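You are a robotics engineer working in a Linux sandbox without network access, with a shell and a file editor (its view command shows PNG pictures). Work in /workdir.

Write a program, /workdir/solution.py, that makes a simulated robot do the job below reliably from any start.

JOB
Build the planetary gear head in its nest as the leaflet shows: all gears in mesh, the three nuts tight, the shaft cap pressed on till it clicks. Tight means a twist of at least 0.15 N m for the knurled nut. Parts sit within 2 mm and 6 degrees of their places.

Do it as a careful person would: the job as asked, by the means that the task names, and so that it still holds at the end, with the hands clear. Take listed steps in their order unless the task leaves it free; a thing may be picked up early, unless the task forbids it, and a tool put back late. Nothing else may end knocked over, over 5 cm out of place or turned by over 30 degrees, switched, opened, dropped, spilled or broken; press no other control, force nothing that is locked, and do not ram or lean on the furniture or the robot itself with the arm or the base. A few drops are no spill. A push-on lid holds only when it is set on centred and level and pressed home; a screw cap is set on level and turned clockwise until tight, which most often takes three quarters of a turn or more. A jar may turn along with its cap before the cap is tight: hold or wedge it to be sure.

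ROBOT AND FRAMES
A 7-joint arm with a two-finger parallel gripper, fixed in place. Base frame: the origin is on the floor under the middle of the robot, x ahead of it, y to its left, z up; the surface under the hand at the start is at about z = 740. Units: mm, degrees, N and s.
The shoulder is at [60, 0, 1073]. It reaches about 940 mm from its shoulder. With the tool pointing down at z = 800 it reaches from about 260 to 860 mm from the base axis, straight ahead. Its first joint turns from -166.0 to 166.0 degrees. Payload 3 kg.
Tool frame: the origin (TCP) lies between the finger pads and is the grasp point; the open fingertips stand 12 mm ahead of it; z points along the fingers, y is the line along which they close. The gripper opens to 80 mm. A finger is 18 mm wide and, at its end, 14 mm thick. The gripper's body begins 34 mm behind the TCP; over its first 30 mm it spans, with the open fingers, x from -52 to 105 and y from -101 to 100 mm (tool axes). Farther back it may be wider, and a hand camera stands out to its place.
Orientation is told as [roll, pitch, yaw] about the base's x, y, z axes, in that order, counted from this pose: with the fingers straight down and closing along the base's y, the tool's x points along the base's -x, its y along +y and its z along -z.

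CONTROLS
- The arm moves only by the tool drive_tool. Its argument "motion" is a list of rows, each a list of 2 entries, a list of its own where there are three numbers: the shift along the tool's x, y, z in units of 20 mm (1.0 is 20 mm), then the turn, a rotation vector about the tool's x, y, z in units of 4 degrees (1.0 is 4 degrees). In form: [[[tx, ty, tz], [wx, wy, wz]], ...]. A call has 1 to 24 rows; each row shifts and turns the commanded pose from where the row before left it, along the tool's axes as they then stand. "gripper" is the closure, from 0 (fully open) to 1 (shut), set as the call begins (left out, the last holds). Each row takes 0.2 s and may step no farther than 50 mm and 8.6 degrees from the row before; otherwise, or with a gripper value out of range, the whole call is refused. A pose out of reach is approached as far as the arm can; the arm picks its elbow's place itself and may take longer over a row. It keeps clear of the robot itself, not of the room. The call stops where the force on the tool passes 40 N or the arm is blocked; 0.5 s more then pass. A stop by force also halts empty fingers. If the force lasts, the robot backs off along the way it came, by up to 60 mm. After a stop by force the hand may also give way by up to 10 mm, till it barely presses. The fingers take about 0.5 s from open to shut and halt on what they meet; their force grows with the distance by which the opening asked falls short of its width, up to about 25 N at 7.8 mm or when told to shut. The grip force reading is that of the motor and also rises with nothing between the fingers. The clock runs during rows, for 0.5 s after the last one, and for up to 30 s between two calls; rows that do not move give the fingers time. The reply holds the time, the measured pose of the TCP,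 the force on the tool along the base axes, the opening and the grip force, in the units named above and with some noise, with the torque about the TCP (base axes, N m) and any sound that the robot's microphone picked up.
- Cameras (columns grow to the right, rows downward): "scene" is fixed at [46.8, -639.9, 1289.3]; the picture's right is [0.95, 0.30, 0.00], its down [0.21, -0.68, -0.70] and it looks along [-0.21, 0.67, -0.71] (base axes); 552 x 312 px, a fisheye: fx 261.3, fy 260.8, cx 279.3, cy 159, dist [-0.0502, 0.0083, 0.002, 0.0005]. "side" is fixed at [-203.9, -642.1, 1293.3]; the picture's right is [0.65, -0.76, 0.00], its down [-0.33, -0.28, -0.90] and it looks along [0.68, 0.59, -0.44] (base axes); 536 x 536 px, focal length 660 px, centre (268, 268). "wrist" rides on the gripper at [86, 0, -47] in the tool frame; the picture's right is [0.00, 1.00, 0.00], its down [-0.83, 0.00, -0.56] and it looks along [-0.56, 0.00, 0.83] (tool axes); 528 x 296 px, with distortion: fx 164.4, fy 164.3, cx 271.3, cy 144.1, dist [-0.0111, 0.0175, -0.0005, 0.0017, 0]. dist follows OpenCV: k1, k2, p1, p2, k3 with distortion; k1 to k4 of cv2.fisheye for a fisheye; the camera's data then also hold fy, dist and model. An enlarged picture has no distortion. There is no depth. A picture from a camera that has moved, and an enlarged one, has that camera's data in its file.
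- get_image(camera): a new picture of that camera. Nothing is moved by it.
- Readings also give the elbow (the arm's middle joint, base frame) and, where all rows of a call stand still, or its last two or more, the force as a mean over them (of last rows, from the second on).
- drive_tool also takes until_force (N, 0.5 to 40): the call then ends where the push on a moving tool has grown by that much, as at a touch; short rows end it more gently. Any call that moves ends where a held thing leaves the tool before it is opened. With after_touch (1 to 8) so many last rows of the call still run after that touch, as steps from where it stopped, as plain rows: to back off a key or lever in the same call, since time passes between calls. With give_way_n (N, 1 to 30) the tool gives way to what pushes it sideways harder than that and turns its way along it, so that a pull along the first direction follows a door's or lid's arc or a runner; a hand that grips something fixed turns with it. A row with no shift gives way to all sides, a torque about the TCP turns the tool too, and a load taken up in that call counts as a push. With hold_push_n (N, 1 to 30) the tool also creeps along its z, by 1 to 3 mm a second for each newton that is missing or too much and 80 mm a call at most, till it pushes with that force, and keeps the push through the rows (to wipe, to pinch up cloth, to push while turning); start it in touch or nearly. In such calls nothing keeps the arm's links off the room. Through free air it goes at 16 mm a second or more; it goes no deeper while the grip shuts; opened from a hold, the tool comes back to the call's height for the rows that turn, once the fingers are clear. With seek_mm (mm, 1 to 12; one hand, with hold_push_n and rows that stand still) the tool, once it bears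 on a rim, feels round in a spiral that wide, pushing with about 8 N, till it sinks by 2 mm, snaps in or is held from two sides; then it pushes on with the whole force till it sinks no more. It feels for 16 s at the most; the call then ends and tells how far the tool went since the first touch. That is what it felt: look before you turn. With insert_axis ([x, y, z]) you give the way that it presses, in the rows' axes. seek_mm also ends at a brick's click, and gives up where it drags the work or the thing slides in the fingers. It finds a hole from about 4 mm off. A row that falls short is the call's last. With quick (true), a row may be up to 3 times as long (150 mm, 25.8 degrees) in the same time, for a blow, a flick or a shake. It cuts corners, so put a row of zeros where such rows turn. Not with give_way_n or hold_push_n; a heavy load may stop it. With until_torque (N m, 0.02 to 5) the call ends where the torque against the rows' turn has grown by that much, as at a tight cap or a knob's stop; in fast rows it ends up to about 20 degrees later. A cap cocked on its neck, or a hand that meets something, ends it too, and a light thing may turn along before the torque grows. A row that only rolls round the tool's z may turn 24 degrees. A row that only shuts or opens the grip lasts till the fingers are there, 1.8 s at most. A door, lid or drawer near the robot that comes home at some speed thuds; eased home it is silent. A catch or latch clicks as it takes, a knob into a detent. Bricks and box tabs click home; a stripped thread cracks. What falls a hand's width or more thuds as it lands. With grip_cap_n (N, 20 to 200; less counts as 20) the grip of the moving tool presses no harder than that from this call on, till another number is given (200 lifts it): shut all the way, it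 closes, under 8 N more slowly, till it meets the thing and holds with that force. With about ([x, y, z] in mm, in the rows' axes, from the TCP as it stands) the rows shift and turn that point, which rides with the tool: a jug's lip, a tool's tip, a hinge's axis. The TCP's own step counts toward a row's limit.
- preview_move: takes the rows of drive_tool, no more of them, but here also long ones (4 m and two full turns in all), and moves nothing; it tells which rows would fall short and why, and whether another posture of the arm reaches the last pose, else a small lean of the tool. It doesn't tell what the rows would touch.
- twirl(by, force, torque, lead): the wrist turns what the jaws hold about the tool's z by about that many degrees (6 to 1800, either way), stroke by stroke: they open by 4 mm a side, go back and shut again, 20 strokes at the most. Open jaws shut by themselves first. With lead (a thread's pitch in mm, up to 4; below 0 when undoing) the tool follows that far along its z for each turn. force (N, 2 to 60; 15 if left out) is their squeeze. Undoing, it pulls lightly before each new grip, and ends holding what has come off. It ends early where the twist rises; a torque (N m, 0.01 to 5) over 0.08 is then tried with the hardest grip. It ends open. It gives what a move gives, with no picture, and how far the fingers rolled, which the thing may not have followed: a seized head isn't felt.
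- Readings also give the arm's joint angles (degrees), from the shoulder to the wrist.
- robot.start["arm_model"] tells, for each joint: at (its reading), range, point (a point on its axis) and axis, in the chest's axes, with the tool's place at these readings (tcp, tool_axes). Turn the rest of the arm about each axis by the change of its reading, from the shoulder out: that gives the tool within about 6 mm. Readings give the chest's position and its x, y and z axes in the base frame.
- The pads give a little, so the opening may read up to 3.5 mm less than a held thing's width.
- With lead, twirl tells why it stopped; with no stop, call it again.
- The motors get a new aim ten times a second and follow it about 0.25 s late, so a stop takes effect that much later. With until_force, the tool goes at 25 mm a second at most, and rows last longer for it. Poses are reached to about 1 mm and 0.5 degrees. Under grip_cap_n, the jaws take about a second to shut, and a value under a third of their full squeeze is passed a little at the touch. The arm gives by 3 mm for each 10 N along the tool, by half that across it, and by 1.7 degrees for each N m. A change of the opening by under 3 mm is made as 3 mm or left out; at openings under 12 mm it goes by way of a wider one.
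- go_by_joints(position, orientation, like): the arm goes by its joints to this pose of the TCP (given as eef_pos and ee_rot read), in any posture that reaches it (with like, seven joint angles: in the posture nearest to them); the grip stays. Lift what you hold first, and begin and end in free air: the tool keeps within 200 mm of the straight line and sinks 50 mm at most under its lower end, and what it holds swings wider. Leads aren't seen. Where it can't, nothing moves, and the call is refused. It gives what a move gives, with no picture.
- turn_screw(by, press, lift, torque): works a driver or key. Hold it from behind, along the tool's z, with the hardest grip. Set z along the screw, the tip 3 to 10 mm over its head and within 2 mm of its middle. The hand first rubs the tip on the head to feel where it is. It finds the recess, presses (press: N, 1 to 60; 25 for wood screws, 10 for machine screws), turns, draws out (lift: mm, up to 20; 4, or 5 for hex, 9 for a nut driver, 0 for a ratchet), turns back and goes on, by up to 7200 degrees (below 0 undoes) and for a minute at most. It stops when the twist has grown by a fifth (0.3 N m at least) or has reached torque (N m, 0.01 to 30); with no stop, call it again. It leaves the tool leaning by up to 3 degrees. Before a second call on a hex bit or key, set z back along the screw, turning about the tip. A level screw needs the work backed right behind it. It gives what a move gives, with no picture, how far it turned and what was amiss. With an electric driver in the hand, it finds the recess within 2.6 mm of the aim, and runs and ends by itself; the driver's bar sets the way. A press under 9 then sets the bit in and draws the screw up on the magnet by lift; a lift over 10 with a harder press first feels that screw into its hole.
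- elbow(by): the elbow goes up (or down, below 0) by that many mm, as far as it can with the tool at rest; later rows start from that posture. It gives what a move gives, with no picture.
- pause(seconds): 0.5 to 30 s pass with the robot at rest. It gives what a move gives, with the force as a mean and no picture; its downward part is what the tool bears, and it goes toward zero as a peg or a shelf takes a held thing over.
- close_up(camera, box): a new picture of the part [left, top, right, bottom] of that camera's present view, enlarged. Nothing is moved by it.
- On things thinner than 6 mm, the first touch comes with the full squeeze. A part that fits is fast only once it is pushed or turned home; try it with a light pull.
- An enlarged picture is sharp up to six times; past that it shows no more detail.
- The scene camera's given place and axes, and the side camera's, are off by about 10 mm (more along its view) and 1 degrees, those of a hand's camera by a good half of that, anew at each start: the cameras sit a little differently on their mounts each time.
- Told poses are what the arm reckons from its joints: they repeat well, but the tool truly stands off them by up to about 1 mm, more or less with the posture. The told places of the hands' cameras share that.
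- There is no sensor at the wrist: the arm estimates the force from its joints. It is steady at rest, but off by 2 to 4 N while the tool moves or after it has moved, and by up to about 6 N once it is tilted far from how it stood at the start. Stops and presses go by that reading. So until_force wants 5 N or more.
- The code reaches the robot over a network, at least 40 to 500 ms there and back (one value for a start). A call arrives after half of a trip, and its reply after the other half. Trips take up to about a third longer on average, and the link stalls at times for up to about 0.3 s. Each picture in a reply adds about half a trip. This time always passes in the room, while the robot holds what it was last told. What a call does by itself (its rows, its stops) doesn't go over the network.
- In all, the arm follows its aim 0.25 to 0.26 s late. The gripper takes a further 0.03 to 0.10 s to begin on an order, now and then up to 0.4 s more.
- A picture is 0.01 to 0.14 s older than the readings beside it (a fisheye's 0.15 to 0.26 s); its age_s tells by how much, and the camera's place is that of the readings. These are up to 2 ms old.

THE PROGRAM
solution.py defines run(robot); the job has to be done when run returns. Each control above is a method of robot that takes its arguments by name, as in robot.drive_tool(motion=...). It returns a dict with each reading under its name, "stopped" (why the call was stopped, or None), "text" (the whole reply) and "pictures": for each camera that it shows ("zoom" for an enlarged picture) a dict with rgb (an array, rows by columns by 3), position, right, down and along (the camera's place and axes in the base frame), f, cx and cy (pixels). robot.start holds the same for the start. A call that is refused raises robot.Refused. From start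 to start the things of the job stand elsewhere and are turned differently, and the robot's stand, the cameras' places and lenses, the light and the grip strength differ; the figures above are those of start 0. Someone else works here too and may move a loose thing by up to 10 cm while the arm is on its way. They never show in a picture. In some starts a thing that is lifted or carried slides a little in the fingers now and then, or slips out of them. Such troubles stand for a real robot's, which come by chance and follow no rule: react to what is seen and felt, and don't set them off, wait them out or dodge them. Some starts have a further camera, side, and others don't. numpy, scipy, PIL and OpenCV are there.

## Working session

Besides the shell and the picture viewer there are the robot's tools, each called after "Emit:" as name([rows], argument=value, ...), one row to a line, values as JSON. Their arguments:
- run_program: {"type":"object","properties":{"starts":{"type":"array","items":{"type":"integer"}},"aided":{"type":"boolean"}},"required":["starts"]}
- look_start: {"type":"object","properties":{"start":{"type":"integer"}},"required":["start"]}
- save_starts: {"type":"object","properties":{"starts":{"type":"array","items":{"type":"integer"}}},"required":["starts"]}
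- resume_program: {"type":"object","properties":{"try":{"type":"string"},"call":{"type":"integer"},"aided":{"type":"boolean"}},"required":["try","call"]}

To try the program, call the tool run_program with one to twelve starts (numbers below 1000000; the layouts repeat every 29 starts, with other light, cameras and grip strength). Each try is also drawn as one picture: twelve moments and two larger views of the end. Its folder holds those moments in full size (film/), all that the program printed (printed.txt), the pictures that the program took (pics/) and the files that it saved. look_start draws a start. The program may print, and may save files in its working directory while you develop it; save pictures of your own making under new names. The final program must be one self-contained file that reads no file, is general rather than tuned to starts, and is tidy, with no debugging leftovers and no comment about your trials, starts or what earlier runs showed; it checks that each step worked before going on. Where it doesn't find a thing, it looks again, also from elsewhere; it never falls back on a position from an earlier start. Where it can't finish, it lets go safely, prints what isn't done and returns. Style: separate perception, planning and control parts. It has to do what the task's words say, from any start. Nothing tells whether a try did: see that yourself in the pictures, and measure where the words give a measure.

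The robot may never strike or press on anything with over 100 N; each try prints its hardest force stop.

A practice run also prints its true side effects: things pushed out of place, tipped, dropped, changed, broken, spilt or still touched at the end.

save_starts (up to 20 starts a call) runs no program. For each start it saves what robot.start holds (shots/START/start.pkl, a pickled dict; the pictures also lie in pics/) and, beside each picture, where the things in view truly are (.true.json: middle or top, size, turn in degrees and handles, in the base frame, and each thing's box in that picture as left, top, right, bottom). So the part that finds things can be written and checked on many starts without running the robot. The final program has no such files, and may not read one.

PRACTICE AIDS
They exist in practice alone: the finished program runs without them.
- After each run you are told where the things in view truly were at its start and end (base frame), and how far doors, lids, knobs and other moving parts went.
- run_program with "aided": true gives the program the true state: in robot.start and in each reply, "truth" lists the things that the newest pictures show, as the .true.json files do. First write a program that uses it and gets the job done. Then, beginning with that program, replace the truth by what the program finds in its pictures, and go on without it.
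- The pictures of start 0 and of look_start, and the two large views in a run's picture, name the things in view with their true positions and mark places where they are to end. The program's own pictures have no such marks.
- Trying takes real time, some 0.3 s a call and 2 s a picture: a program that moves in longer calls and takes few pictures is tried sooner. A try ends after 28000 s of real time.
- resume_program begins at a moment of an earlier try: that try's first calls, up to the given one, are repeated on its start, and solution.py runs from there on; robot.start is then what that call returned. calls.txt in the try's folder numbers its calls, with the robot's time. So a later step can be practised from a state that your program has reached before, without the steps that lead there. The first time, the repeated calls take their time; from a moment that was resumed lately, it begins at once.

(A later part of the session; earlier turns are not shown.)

Emit:
run_program(starts=[1,6,9,10,12,16,17,18,19,20,22,25], aided=true)

```text
start 1: the program ran to its end; ended at 636 s after 231 calls; force stops 0; side effects: none; picture: runs/042_start1/film.png
truly, at the start (base frame, mm): output flange middle [177.0, 408.0, 776.0], turned -10.0 degrees; gear head bearing middle [232.0, 520.0, 745.0], turned -178.0 degrees; gear head bearing middle [339.0, 611.0, 745.0], turned -34.0 degrees; output carrier middle [269.0, 649.0, 772.0], turned -110.0 degrees; stage carrier middle [473.0, 64.0, 755.0], turned 150.0 degrees; tall ring gear middle [239.0, 827.0, 755.0], turned -47.0 degrees; short ring gear middle [433.0, 322.0, 749.0], turned 141.0 degrees; steel planet gear middle [25.0, 755.0, 746.0], turned -148.0 degrees; steel planet gear middle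 [107.0, 812.0, 746.0], turned -80.0 degrees; steel planet gear middle [-18.0, 510.0, 746.0], turned -120.0 degrees; nylon planet gear middle [528.0, 417.0, 746.0], turned 10.0 degrees; nylon planet gear middle [541.0, 108.0, 746.0], turned -163.0 degrees; nylon planet gear middle [651.0, 117.0, 746.0], turned 89.0 degrees; input pinion middle [414.0, 536.0, 763.0], turned 24.0 degrees; input flange middle [476.0, 491.0, 749.0], turned 46.0 degrees; knurled nut middle [662.0, 239.0, 748.0], turned 130.0 degrees
truly, at the end (base frame, mm): output flange middle [241.0, 303.0, 776.0], turned -79.0 degrees; gear head bearing middle [232.0, 520.0, 745.0], turned -178.0 degrees; gear head bearing middle [339.0, 611.0, 745.0], turned -34.0 degrees; output carrier middle [269.0, 649.0, 772.0], turned -110.0 degrees; stage carrier middle [473.0, 64.0, 755.0], turned 150.0 degrees; tall ring gear middle [239.0, 827.0, 755.0], turned -47.0 degrees; short ring gear middle [433.0, 322.0, 749.0], turned 141.0 degrees; steel planet gear middle [25.0, 755.0, 746.0], turned -148.0 degrees; steel planet gear middle [107.0, 812.0, 746.0], turned -80.0 degrees; steel planet gear middle [-18.0, 510.0, 746.0], turned -120.0 degrees; nylon planet gear middle [528.0, 417.0, 746.0], turned 10.0 degrees; nylon planet gear middle [541.0, 108.0, 746.0], turned -163.0 degrees; nylon planet gear middle [651.0, 117.0, 746.0], turned 89.0 degrees; input pinion middle [414.0, 536.0, 763.0], turned 24.0 degrees; input flange middle [476.0, 491.0, 749.0], turned 46.0 degrees; knurled nut middle [662.0, 239.0, 748.0], turned 130.0 degrees

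start 6: the program ran to its end; ended at 1219 s after 547 calls; force stops 0; side effects: none; picture: runs/042_start6/film.png
truly, at the start (base frame, mm): output flange middle [225.0, 403.0, 776.0], turned 176.0 degrees; gear head bearing middle [38.0, 762.0, 745.0], turned 60.0 degrees; gear head bearing middle [103.0, 725.0, 745.0], turned 121.0 degrees; output carrier middle [235.0, 768.0, 772.0], turned 168.0 degrees; stage carrier middle [379.0, 214.0, 755.0], turned 1.0 degrees; tall ring gear middle [279.0, 620.0, 755.0], turned 114.0 degrees; short ring gear middle [537.0, 337.0, 749.0], turned 123.0 degrees; steel planet gear middle [69.0, 490.0, 746.0], turned 79.0 degrees; steel planet gear middle [393.0, 553.0, 746.0], turned 158.0 degrees; steel planet gear middle [112.0, 623.0, 746.0], turned 105.0 degrees; nylon planet gear middle [499.0, 433.0, 746.0], turned -138.0 degrees; nylon planet gear middle [607.0, 189.0, 746.0], turned 72.0 degrees; nylon planet gear middle [541.0, 168.0, 746.0], turned -108.0 degrees; input pinion middle [739.0, -1.0, 763.0], turned -159.0 degrees; input flange middle [548.0, 21.0, 749.0], turned 11.0 degrees; knurled nut middle [427.0, 284.0, 748.0], turned -144.0 degrees
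truly, at the end (base frame, mm): output flange middle [354.0, 363.0, 810.0], turned 165.0 degrees; gear head bearing middle [38.0, 762.0, 745.0], turned 60.0 degrees; gear head bearing middle [361.0, 361.0, 790.0], turned 94.0 degrees; output carrier middle [488.0, 279.0, 773.0], turned 66.0 degrees; stage carrier middle [379.0, 214.0, 755.0], turned 1.0 degrees; tall ring gear middle [279.0, 620.0, 755.0], turned 114.0 degrees; short ring gear middle [537.0, 337.0, 749.0], turned 123.0 degrees; steel planet gear middle [69.0, 490.0, 746.0], turned 79.0 degrees; steel planet gear middle [393.0, 553.0, 746.0], turned 158.0 degrees; steel planet gear middle [112.0, 623.0, 746.0], turned 105.0 degrees; nylon planet gear middle [499.0, 433.0, 746.0], turned -138.0 degrees; nylon planet gear middle [607.0, 189.0, 746.0], turned 72.0 degrees; nylon planet gear middle [541.0, 168.0, 746.0], turned -108.0 degrees; input pinion middle [739.0, -1.0, 763.0], turned -159.0 degrees; input flange middle [548.0, 21.0, 749.0], turned 11.0 degrees; knurled nut middle [427.0, 284.0, 748.0], turned -144.0 degrees

start 9: the program ran to its end; ended at 1189 s after 476 calls; force stops 0; side effects: none; picture: runs/042_start9/film.png
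truly, at the start (base frame, mm): output flange middle [150.0, 468.0, 776.0], turned 74.0 degrees; gear head bearing middle [410.0, 557.0, 745.0], turned 134.0 degrees; gear head bearing middle [323.0, 555.0, 745.0], turned -8.0 degrees; output carrier middle [252.0, 552.0, 772.0], turned 131.0 degrees; stage carrier middle [372.0, 324.0, 755.0], turned 115.0 degrees; tall ring gear middle [295.0, 693.0, 755.0], turned 141.0 degrees; short ring gear middle [512.0, 443.0, 749.0], turned 57.0 degrees; steel planet gear middle [332.0, 794.0, 746.0], turned -104.0 degrees; steel planet gear middle [430.0, 670.0, 746.0], turned 75.0 degrees; steel planet gear middle [510.0, 592.0, 746.0], turned 125.0 degrees; nylon planet gear middle [574.0, 263.0, 746.0], turned 10.0 degrees; nylon planet gear middle [413.0, 190.0, 746.0], turned 108.0 degrees; nylon planet gear middle [549.0, 152.0, 746.0], turned 23.0 degrees; input pinion middle [365.0, 228.0, 763.0], turned -90.0 degrees; input flange middle [767.0, 330.0, 749.0], turned 123.0 degrees; knurled nut middle [534.0, 549.0, 748.0], turned -17.0 degrees
truly, at the end (base frame, mm): output flange middle [366.0, 436.0, 810.0], turned 45.0 degrees; gear head bearing middle [410.0, 557.0, 745.0], turned 134.0 degrees; gear head bearing middle [361.0, 431.0, 790.0], turned -115.0 degrees; output carrier middle [361.0, 431.0, 781.0], turned 137.0 degrees; stage carrier middle [372.0, 324.0, 755.0], turned 115.0 degrees; tall ring gear middle [354.0, 433.0, 797.0], turned 165.0 degrees; short ring gear middle [512.0, 444.0, 749.0], turned 57.0 degrees; steel planet gear middle [332.0, 794.0, 746.0], turned -104.0 degrees; steel planet gear middle [430.0, 670.0, 746.0], turned 75.0 degrees; steel planet gear middle [355.0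, 416.0, 807.0], turned 80.0 degrees; nylon planet gear middle [563.0, 232.0, 746.0], turned 17.0 degrees; nylon planet gear middle [413.0, 190.0, 746.0], turned 108.0 degrees; nylon planet gear middle [549.0, 152.0, 746.0], turned 23.0 degrees; input pinion middle [365.0, 228.0, 763.0], turned -90.0 degrees; input flange middle [767.0, 330.0, 749.0], turned 123.0 degrees; knurled nut middle [534.0, 549.0, 748.0], turned -17.0 degrees

start 10: the program ran to its end; ended at 1107 s after 450 calls; force stops 0; side effects: none; picture: runs/042_start10/film.png
truly, at the start (base frame, mm): output flange middle [169.0, 376.0, 776.0], turned -43.0 degrees; gear head bearing middle [122.0, 652.0, 745.0], turned 143.0 degrees; gear head bearing middle [17.0, 653.0, 745.0], turned 1.0 degrees; output carrier middle [443.0, 509.0, 772.0], turned -93.0 degrees; stage carrier middle [235.0, 290.0, 755.0], turned 39.0 degrees; tall ring gear middle [195.0, 743.0, 755.0], turned -68.0 degrees; short ring gear middle [665.0, 315.0, 749.0], turned 130.0 degrees; steel planet gear middle [93.0, 462.0, 746.0], turned -20.0 degrees; steel planet gear middle [60.0, 775.0, 746.0], turned 92.0 degrees; steel planet gear middle [359.0, 585.0, 746.0], turned 89.0 degrees; nylon planet gear middle [470.0, 195.0, 746.0], turned -57.0 degrees; nylon planet gear middle [361.0, 160.0, 746.0], turned -177.0 degrees; nylon planet gear middle [385.0, 246.0, 746.0], turned -82.0 degrees; input pinion middle [350.0, 316.0, 763.0], turned 17.0 degrees; input flange middle [645.0, 45.0, 749.0], turned 156.0 degrees; knurled nut middle [301.0, 213.0, 748.0], turned -21.0 degrees
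truly, at the end (base frame, mm): output flange middle [292.0, 424.0, 810.0], turned -75.0 degrees; gear head bearing middle [290.0, 431.0, 790.0], turned 112.0 degrees; gear head bearing middle [17.0, 653.0, 745.0], turned 1.0 degrees; output carrier middle [290.0, 431.0, 781.0], turned -62.0 degrees; stage carrier middle [235.0, 290.0, 755.0], turned 39.0 degrees; tall ring gear middle [292.0, 424.0, 797.0], turned -75.0 degrees; short ring gear middle [665.0, 315.0, 749.0], turned 130.0 degrees; steel planet gear middle [93.0, 462.0, 746.0], turned -20.0 degrees; steel planet gear middle [60.0, 775.0, 746.0], turned 92.0 degrees; steel planet gear middle [297.0, 438.0, 807.0], turned -3.0 degrees; nylon planet gear middle [470.0, 195.0, 746.0], turned -57.0 degrees; nylon planet gear middle [361.0, 160.0, 746.0], turned -177.0 degrees; nylon planet gear middle [385.0, 246.0, 746.0], turned -82.0 degrees; input pinion middle [350.0, 316.0, 763.0], turned 17.0 degrees; input flange middle [645.0, 45.0, 749.0], turned 156.0 degrees; knurled nut middle [301.0, 213.0, 748.0], turned -21.0 degrees

start 12: the program ran to its end; ended at 2482 s after 1056 calls; force stops 0; side effects: none; picture: runs/042_start12/film.png
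truly, at the start (base frame, mm): output flange middle [417.0, 303.0, 776.0], turned 130.0 degrees; gear head bearing middle [653.0, -5.0, 745.0], turned -63.0 degrees; gear head bearing middle [528.0, 312.0, 745.0], turned -105.0 degrees; output carrier middle [488.0, 510.0, 772.0], turned -27.0 degrees; stage carrier middle [545.0, -70.0, 755.0], turned 85.0 degrees; tall ring gear middle [740.0, 361.0, 755.0], turned 14.0 degrees; short ring gear middle [615.0, -205.0, 749.0], turned 144.0 degrees; steel planet gear middle [398.0, 411.0, 746.0], turned -46.0 degrees; steel planet gear middle [547.0, 147.0, 746.0], turned -144.0 degrees; steel planet gear middle [632.0, 264.0, 746.0], turned 47.0 degrees; nylon planet gear middle [338.0, -62.0, 746.0], turned 73.0 degrees; nylon planet gear middle [473.0, -393.0, 746.0], turned 129.0 degrees; nylon planet gear middle [497.0, -474.0, 746.0], turned 63.0 degrees; input pinion middle [792.0, -256.0, 763.0], turned 130.0 degrees; input flange middle [345.0, -289.0, 749.0], turned 130.0 degrees; knurled nut middle [791.0, -415.0, 748.0], turned 28.0 degrees
truly, at the end (base frame, mm): output flange middle [456.0, 6.0, 810.0], turned 120.0 degrees; gear head bearing middle [460.0, 0.0, 790.0], turned -48.0 degrees; gear head bearing middle [528.0, 312.0, 745.0], turned -105.0 degrees; output carrier middle [460.0, 0.0, 781.0], turned -60.0 degrees; stage carrier middle [545.0, -70.0, 755.0], turned 85.0 degrees; tall ring gear middle [467.0, 0.0, 797.0], turned 0.0 degrees; short ring gear middle [615.0, -205.0, 749.0], turned 144.0 degrees; steel planet gear middle [450.0, 18.0, 807.0], turned -72.0 degrees; steel planet gear middle [480.0, 0.0, 807.0], turned -120.0 degrees; steel planet gear middle [557.0, 112.0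, 750.0], turned -140.0 degrees; nylon planet gear middle [338.0, -62.0, 746.0], turned 73.0 degrees; nylon planet gear middle [473.0, -393.0, 746.0], turned 129.0 degrees; nylon planet gear middle [497.0, -474.0, 746.0], turned 63.0 degrees; input pinion middle [792.0, -256.0, 763.0], turned 130.0 degrees; input flange middle [345.0, -289.0, 749.0], turned 130.0 degrees; knurled nut middle [791.0, -415.0, 748.0], turned 28.0 degrees

start 16: the program ran to its end; ended at 1021 s after 385 calls; force stops 0; side effects: none; picture: runs/042_start16/film.png
truly, at the start (base frame, mm): output flange middle [366.0, 415.0, 776.0], turned 61.0 degrees; gear head bearing middle [528.0, 458.0, 745.0], turned -128.0 degrees; gear head bearing middle [533.0, 251.0, 745.0], turned 163.0 degrees; output carrier middle [584.0, 373.0, 772.0], turned 118.0 degrees; stage carrier middle [460.0, -260.0, 755.0], turned 177.0 degrees; tall ring gear middle [583.0, 54.0, 755.0], turned -168.0 degrees; short ring gear middle [359.0, -365.0, 749.0], turned 175.0 degrees; steel planet gear middle [596.0, 202.0, 746.0], turned 115.0 degrees; steel planet gear middle [309.0, 274.0, 746.0], turned -75.0 degrees; steel planet gear middle [428.0, 221.0, 746.0], turned -11.0 degrees; nylon planet gear middle [388.0, 146.0, 746.0], turned -88.0 degrees; nylon planet gear middle [604.0, -439.0, 746.0], turned 24.0 degrees; nylon planet gear middle [532.0, -486.0, 746.0], turned -153.0 degrees; input pinion middle [290.0, -135.0, 763.0], turned 175.0 degrees; input flange middle [602.0, -241.0, 749.0], turned 74.0 degrees; knurled nut middle [685.0, -419.0, 748.0], turned 10.0 degrees
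truly, at the end (base frame, mm): output flange middle [467.0, 0.0, 810.0], turned 0.0 degrees; gear head bearing middle [528.0, 458.0, 745.0], turned -128.0 degrees; gear head bearing middle [460.0, 0.0, 790.0], turned 147.0 degrees; output carrier middle [460.0, 0.0, 781.0], turned 59.0 degrees; stage carrier middle [460.0, -260.0, 755.0], turned 177.0 degrees; tall ring gear middle [457.0, 6.0, 797.0], turned 120.0 degrees; short ring gear middle [359.0, -365.0, 749.0], turned 175.0 degrees; steel planet gear middle [429.0, -247.0, 752.0], turned 72.0 degrees; steel planet gear middle [309.0, 274.0, 746.0], turned -75.0 degrees; steel planet gear middle [481.0, 0.0, 807.0], turned -46.0 degrees; nylon planet gear middle [388.0, 146.0, 746.0], turned -88.0 degrees; nylon planet gear middle [604.0, -439.0, 746.0], turned 24.0 degrees; nylon planet gear middle [532.0, -486.0, 746.0], turned -153.0 degrees; input pinion middle [290.0, -135.0, 763.0], turned 175.0 degrees; input flange middle [602.0, -241.0, 749.0], turned 74.0 degrees; knurled nut middle [685.0, -419.0, 748.0], turned 10.0 degrees

start 17: the program ran to its end; ended at 656 s after 416 calls; force stops 0; side effects: none; picture: runs/042_start17/film.png
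truly, at the start (base frame, mm): output flange middle [429.0, 174.0, 776.0], turned -172.0 degrees; gear head bearing middle [388.0, 362.0, 745.0], turned -15.0 degrees; gear head bearing middle [512.0, 571.0, 745.0], turned 24.0 degrees; output carrier middle [638.0, 92.0, 772.0], turned 42.0 degrees; stage carrier middle [350.0, -3.0, 755.0], turned 112.0 degrees; tall ring gear middle [499.0, 407.0, 755.0], turned 143.0 degrees; short ring gear middle [622.0, -42.0, 749.0], turned 88.0 degrees; steel planet gear middle [619.0, 199.0, 746.0], turned -139.0 degrees; steel planet gear middle [633.0, 407.0, 746.0], turned -5.0 degrees; steel planet gear middle [816.0, 443.0, 746.0], turned 146.0 degrees; nylon planet gear middle [367.0, -181.0, 746.0], turned -22.0 degrees; nylon planet gear middle [362.0, -243.0, 746.0], turned 37.0 degrees; nylon planet gear middle [494.0, -181.0, 746.0], turned 165.0 degrees; input pinion middle [539.0, 129.0, 763.0], turned -60.0 degrees; input flange middle [604.0, -196.0, 749.0], turned -77.0 degrees; knurled nut middle [402.0, -104.0, 748.0], turned -24.0 degrees
truly, at the end (base frame, mm): output flange middle [457.0, 56.0, 810.0], turned 120.0 degrees; gear head bearing middle [460.0, 50.0, 790.0], turned -45.0 degrees; gear head bearing middle [512.0, 571.0, 745.0], turned 24.0 degrees; output carrier middle [460.0, 50.0, 781.0], turned 62.0 degrees; stage carrier middle [350.0, -3.0, 755.0], turned 112.0 degrees; tall ring gear middle [457.0, 56.0, 797.0], turned 120.0 degrees; short ring gear middle [622.0, -42.0, 749.0], turned 88.0 degrees; steel planet gear middle [480.0, 50.0, 807.0], turned 73.0 degrees; steel planet gear middle [450.0, 66.0, 807.0], turned -3.0 degrees; steel planet gear middle [589.0, 351.0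, 746.0], turned 115.0 degrees; nylon planet gear middle [367.0, -181.0, 746.0], turned -22.0 degrees; nylon planet gear middle [362.0, -243.0, 746.0], turned 37.0 degrees; nylon planet gear middle [494.0, -181.0, 746.0], turned 165.0 degrees; input pinion middle [539.0, 129.0, 763.0], turned -60.0 degrees; input flange middle [604.0, -196.0, 749.0], turned -77.0 degrees; knurled nut middle [402.0, -104.0, 748.0], turned -24.0 degrees

start 18: the program ran to its end; ended at 1852 s after 799 calls; force stops 0; side effects: gear nylon2 on the floor; picture: runs/042_start18/film.png
truly, at the start (base frame, mm): output flange middle [331.0, 565.0, 776.0], turned -64.0 degrees; gear head bearing middle [299.0, 679.0, 745.0], turned -6.0 degrees; gear head bearing middle [411.0, 710.0, 745.0], turned -52.0 degrees; output carrier middle [282.0, 410.0, 772.0], turned 144.0 degrees; stage carrier middle [463.0, 614.0, 755.0], turned 131.0 degrees; tall ring gear middle [152.0, 521.0, 755.0], turned 65.0 degrees; short ring gear middle [607.0, 403.0, 749.0], turned 126.0 degrees; steel planet gear middle [222.0, 653.0, 746.0], turned 143.0 degrees; steel planet gear middle [204.0, 722.0, 746.0], turned -96.0 degrees; steel planet gear middle [319.0, 816.0, 746.0], turned -25.0 degrees; nylon planet gear middle [541.0, 492.0, 746.0], turned -3.0 degrees; nylon planet gear middle [710.0, 323.0, 746.0], turned 114.0 degrees; nylon planet gear middle [706.0, 193.0, 746.0], turned 10.0 degrees; input pinion middle [423.0, 243.0, 763.0], turned -84.0 degrees; input flange middle [877.0, 164.0, 749.0], turned -39.0 degrees; knurled nut middle [637.0, 285.0, 748.0], turned 0.0 degrees
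truly, at the end (base frame, mm): output flange middle [433.0, 424.0, 810.0], turned -75.0 degrees; gear head bearing middle [299.0, 679.0, 745.0], turned -6.0 degrees; gear head bearing middle [431.0, 432.0, 790.0], turned -5.0 degrees; output carrier middle [431.0, 431.0, 781.0], turned 107.0 degrees; stage carrier middle [431.0, 432.0, 816.0], turned -8.0 degrees; tall ring gear middle [436.0, 436.0, 797.0], turned 45.0 degrees; short ring gear middle [425.0, 433.0, 822.0], turned 166.0 degrees; steel planet gear middle [445.0, 446.0, 807.0], turned 113.0 degrees; steel planet gear middle [412.0, 436.0, 807.0], turned -99.0 degrees; steel planet gear middle [437.0, 412.0, 807.0], turned -55.0 degrees; nylon planet gear middle [443.0, 448.0, 825.0], turned 175.0 degrees; nylon planet gear middle [-465.0, 1220.0, 13.0], turned -46.0 degrees; nylon planet gear middle [706.0, 193.0, 746.0], turned 10.0 degrees; input pinion middle [423.0, 242.0, 763.0], turned -83.0 degrees; input flange middle [877.0, 164.0, 749.0], turned -39.0 degrees; knurled nut middle [637.0, 285.0, 748.0], turned 0.0 degrees

start 19: the program ran to its end; ended at 1007 s after 445 calls; force stops 0; side effects: none; picture: runs/042_start19/film.png
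truly, at the start (base frame, mm): output flange middle [291.0, 407.0, 776.0], turned 70.0 degrees; gear head bearing middle [304.0, 573.0, 745.0], turned -81.0 degrees; gear head bearing middle [187.0, 435.0, 745.0], turned 50.0 degrees; output carrier middle [367.0, 610.0, 772.0], turned 131.0 degrees; stage carrier middle [666.0, 210.0, 755.0], turned -56.0 degrees; tall ring gear middle [94.0, 517.0, 755.0], turned 87.0 degrees; short ring gear middle [499.0, 421.0, 749.0], turned 116.0 degrees; steel planet gear middle [364.0, 706.0, 746.0], turned 99.0 degrees; steel planet gear middle [247.0, 606.0, 746.0], turned 152.0 degrees; steel planet gear middle [198.0, 685.0, 746.0], turned 77.0 degrees; nylon planet gear middle [767.0, 221.0, 746.0], turned 111.0 degrees; nylon planet gear middle [543.0, 177.0, 746.0], turned -167.0 degrees; nylon planet gear middle [376.0, 143.0, 746.0], turned 50.0 degrees; input pinion middle [621.0, 384.0, 763.0], turned 109.0 degrees; input flange middle [816.0, 31.0, 749.0], turned -17.0 degrees; knurled nut middle [598.0, 115.0, 748.0], turned 73.0 degrees
truly, at the end (base frame, mm): output flange middle [401.0, 330.0, 810.0], turned 45.0 degrees; gear head bearing middle [304.0, 573.0, 745.0], turned -81.0 degrees; gear head bearing middle [396.0, 325.0, 790.0], turned 35.0 degrees; output carrier middle [396.0, 325.0, 781.0], turned 104.0 degrees; stage carrier middle [396.0, 325.0, 816.0], turned -22.0 degrees; tall ring gear middle [401.0, 330.0, 797.0], turned 45.0 degrees; short ring gear middle [401.0, 330.0, 822.0], turned 45.0 degrees; steel planet gear middle [411.0, 339.0, 807.0], turned 120.0 degrees; steel planet gear middle [401.0, 305.0, 807.0], turned 48.0 degrees; nylon planet gear middle [767.0, 221.0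, 746.0], turned 111.0 degrees; nylon planet gear middle [543.0, 177.0, 746.0], turned -167.0 degrees; nylon planet gear middle [392.0, 328.0, 825.0], turned 29.0 degrees; input pinion middle [621.0, 384.0, 763.0], turned 109.0 degrees; input flange middle [816.0, 31.0, 749.0], turned -17.0 degrees; knurled nut middle [598.0, 115.0, 748.0], turned 73.0 degrees; knurled nut middle [653.0, 75.0, 748.0], turned 25.0 degrees

start 20: the program ran to its end; ended at 1883 s after 809 calls; force stops 0; side effects: gear nut3 on the floor; picture: runs/042_start20/film.png
truly, at the start (base frame, mm): output flange middle [459.0, 151.0, 776.0], turned 38.0 degrees; gear head bearing middle [563.0, 431.0, 745.0], turned 50.0 degrees; gear head bearing middle [554.0, 195.0, 745.0], turned -180.0 degrees; output carrier middle [725.0, 350.0, 772.0], turned -168.0 degrees; stage carrier middle [457.0, -60.0, 755.0], turned 81.0 degrees; tall ring gear middle [700.0, 178.0, 755.0], turned 161.0 degrees; short ring gear middle [736.0, -43.0, 749.0], turned -23.0 degrees; steel planet gear middle [464.0, 286.0, 746.0], turned 33.0 degrees; steel planet gear middle [422.0, 514.0, 746.0], turned -44.0 degrees; steel planet gear middle [689.0, 525.0, 746.0], turned 142.0 degrees; nylon planet gear middle [567.0, -338.0, 746.0], turned -27.0 degrees; nylon planet gear middle [579.0, -25.0, 746.0], turned 57.0 degrees; nylon planet gear middle [709.0, 62.0, 746.0], turned 18.0 degrees; input pinion middle [491.0, -209.0, 763.0], turned -157.0 degrees; input flange middle [888.0, -213.0, 749.0], turned -178.0 degrees; knurled nut middle [652.0, -170.0, 748.0], turned -71.0 degrees
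truly, at the end (base frame, mm): output flange middle [567.0, 100.0, 810.0], turned 0.0 degrees; gear head bearing middle [563.0, 431.0, 745.0], turned 50.0 degrees; output carrier middle [560.0, 100.0, 781.0], turned -179.0 degrees; stage carrier middle [560.0, 99.0, 816.0], turned 68.0 degrees; tall ring gear middle [557.0, 106.0, 797.0], turned 120.0 degrees; short ring gear middle [567.0, 100.0, 822.0], turned 0.0 degrees; steel planet gear middle [581.0, 100.0, 807.0], turned -25.0 degrees; steel planet gear middle [550.0, 117.0, 807.0], turned -76.0 degrees; steel planet gear middle [551.0, 82.0, 807.0], turned 93.0 degrees; nylon planet gear middle [552.0, 81.0, 825.0], turned 12.0 degrees; nylon planet gear middle [580.0, 102.0, 825.0], turned 38.0 degrees; nylon planet gear middle [548.0, 116.0, 825.0], turned 60.0 degrees; input pinion middle [560.0, 99.0, 842.0], turned -92.0 degrees; input flange middle [557.0, 106.0, 841.0], turned 120.0 degrees; knurled nut middle [652.0, -170.0, 748.0], turned -71.0 degrees; knurled nut middle [801.0, -216.0, 748.0], turned 23.0 degrees

start 22: the program ran to its end; ended at 960 s after 489 calls; force stops 0; side effects: none; picture: runs/042_start22/film.png
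truly, at the start (base frame, mm): output flange middle [234.0, 664.0, 776.0], turned 164.0 degrees; gear head bearing middle [75.0, 477.0, 745.0], turned 176.0 degrees; gear head bearing middle [182.0, 452.0, 745.0], turned 52.0 degrees; output carrier middle [255.0, 529.0, 772.0], turned 123.0 degrees; stage carrier middle [143.0, 384.0, 755.0], turned 130.0 degrees; tall ring gear middle [136.0, 836.0, 755.0], turned -89.0 degrees; short ring gear middle [400.0, 498.0, 749.0], turned -179.0 degrees; steel planet gear middle [92.0, 694.0, 746.0], turned -14.0 degrees; steel planet gear middle [135.0, 565.0, 746.0], turned -48.0 degrees; steel planet gear middle [24.0, 745.0, 746.0], turned -48.0 degrees; nylon planet gear middle [268.0, 304.0, 746.0], turned 104.0 degrees; nylon planet gear middle [461.0, 182.0, 746.0], turned -150.0 degrees; nylon planet gear middle [553.0, 159.0, 746.0], turned 140.0 degrees; input pinion middle [659.0, 321.0, 763.0], turned -149.0 degrees; input flange middle [503.0, 381.0, 749.0], turned 145.0 degrees; knurled nut middle [555.0, 214.0, 748.0], turned -55.0 degrees
truly, at the end (base frame, mm): output flange middle [319.0, 398.0, 810.0], turned 165.0 degrees; gear head bearing middle [75.0, 477.0, 745.0], turned 176.0 degrees; gear head bearing middle [325.0, 396.0, 790.0], turned 142.0 degrees; output carrier middle [325.0, 396.0, 781.0], turned 106.0 degrees; stage carrier middle [325.0, 396.0, 816.0], turned 113.0 degrees; tall ring gear middle [327.0, 389.0, 797.0], turned -75.0 degrees; short ring gear middle [327.0, 389.0, 822.0], turned -75.0 degrees; steel planet gear middle [306.0, 401.0, 807.0], turned -29.0 degrees; steel planet gear middle [339.0, 411.0, 807.0], turned -102.0 degrees; steel planet gear middle [331.0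, 377.0, 807.0], turned -78.0 degrees; nylon planet gear middle [338.0, 412.0, 825.0], turned 103.0 degrees; nylon planet gear middle [305.0, 399.0, 825.0], turned -114.0 degrees; nylon planet gear middle [333.0, 378.0, 825.0], turned 173.0 degrees; input pinion middle [326.0, 396.0, 842.0], turned -127.0 degrees; input flange middle [450.0, 511.0, 749.0], turned -90.0 degrees; knurled nut middle [555.0, 214.0, 748.0], turned -55.0 degrees

start 25: the program ran to its end; ended at 2328 s after 1061 calls; force stops 0; side effects: none; picture: runs/042_start25/film.png
truly, at the start (base frame, mm): output flange middle [316.0, 615.0, 776.0], turned -43.0 degrees; gear head bearing middle [112.0, 372.0, 745.0], turned -67.0 degrees; gear head bearing middle [163.0, 724.0, 745.0], turned 116.0 degrees; output carrier middle [418.0, 411.0, 772.0], turned 9.0 degrees; stage carrier middle [258.0, 349.0, 755.0], turned 147.0 degrees; tall ring gear middle [3.0, 564.0, 755.0], turned -150.0 degrees; short ring gear middle [605.0, -23.0, 749.0], turned -55.0 degrees; steel planet gear middle [174.0, 542.0, 746.0], turned 45.0 degrees; steel planet gear middle [133.0, 485.0, 746.0], turned -149.0 degrees; steel planet gear middle [156.0, 643.0, 746.0], turned 174.0 degrees; nylon planet gear middle [769.0, 123.0, 746.0], turned 57.0 degrees; nylon planet gear middle [613.0, 121.0, 746.0], turned 147.0 degrees; nylon planet gear middle [843.0, 202.0, 746.0], turned 85.0 degrees; input pinion middle [484.0, 441.0, 763.0], turned 142.0 degrees; input flange middle [687.0, 206.0, 749.0], turned 173.0 degrees; knurled nut middle [519.0, 375.0, 748.0], turned -12.0 degrees
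truly, at the end (base frame, mm): output flange middle [398.0, 318.0, 810.0], turned -75.0 degrees; gear head bearing middle [396.0, 325.0, 790.0], turned -82.0 degrees; gear head bearing middle [389.0, 398.0, 762.0], turned 1.0 degrees; output carrier middle [396.0, 325.0, 781.0], turned -14.0 degrees; stage carrier middle [396.0, 326.0, 816.0], turned 108.0 degrees; tall ring gear middle [389.0, 327.0, 797.0], turned 165.0 degrees; short ring gear middle [401.0, 330.0, 822.0], turned 44.0 degrees; steel planet gear middle [376.0, 330.0, 807.0], turned 45.0 degrees; steel planet gear middle [410.0, 340.0, 807.0], turned 162.0 degrees; steel planet gear middle [401.0, 306.0, 807.0], turned 139.0 degrees; nylon planet gear middle [376.0, 330.0, 825.0], turned 113.0 degrees; nylon planet gear middle [409.0, 341.0, 825.0], turned 177.0 degrees; nylon planet gear middle [402.0, 306.0, 825.0], turned 112.0 degrees; input pinion middle [397.0, 325.0, 842.0], turned 139.0 degrees; input flange middle [389.0, 327.0, 841.0], turned 164.0 degrees; knurled nut middle [407.0, 282.0, 849.0], turned -70.0 degrees
```

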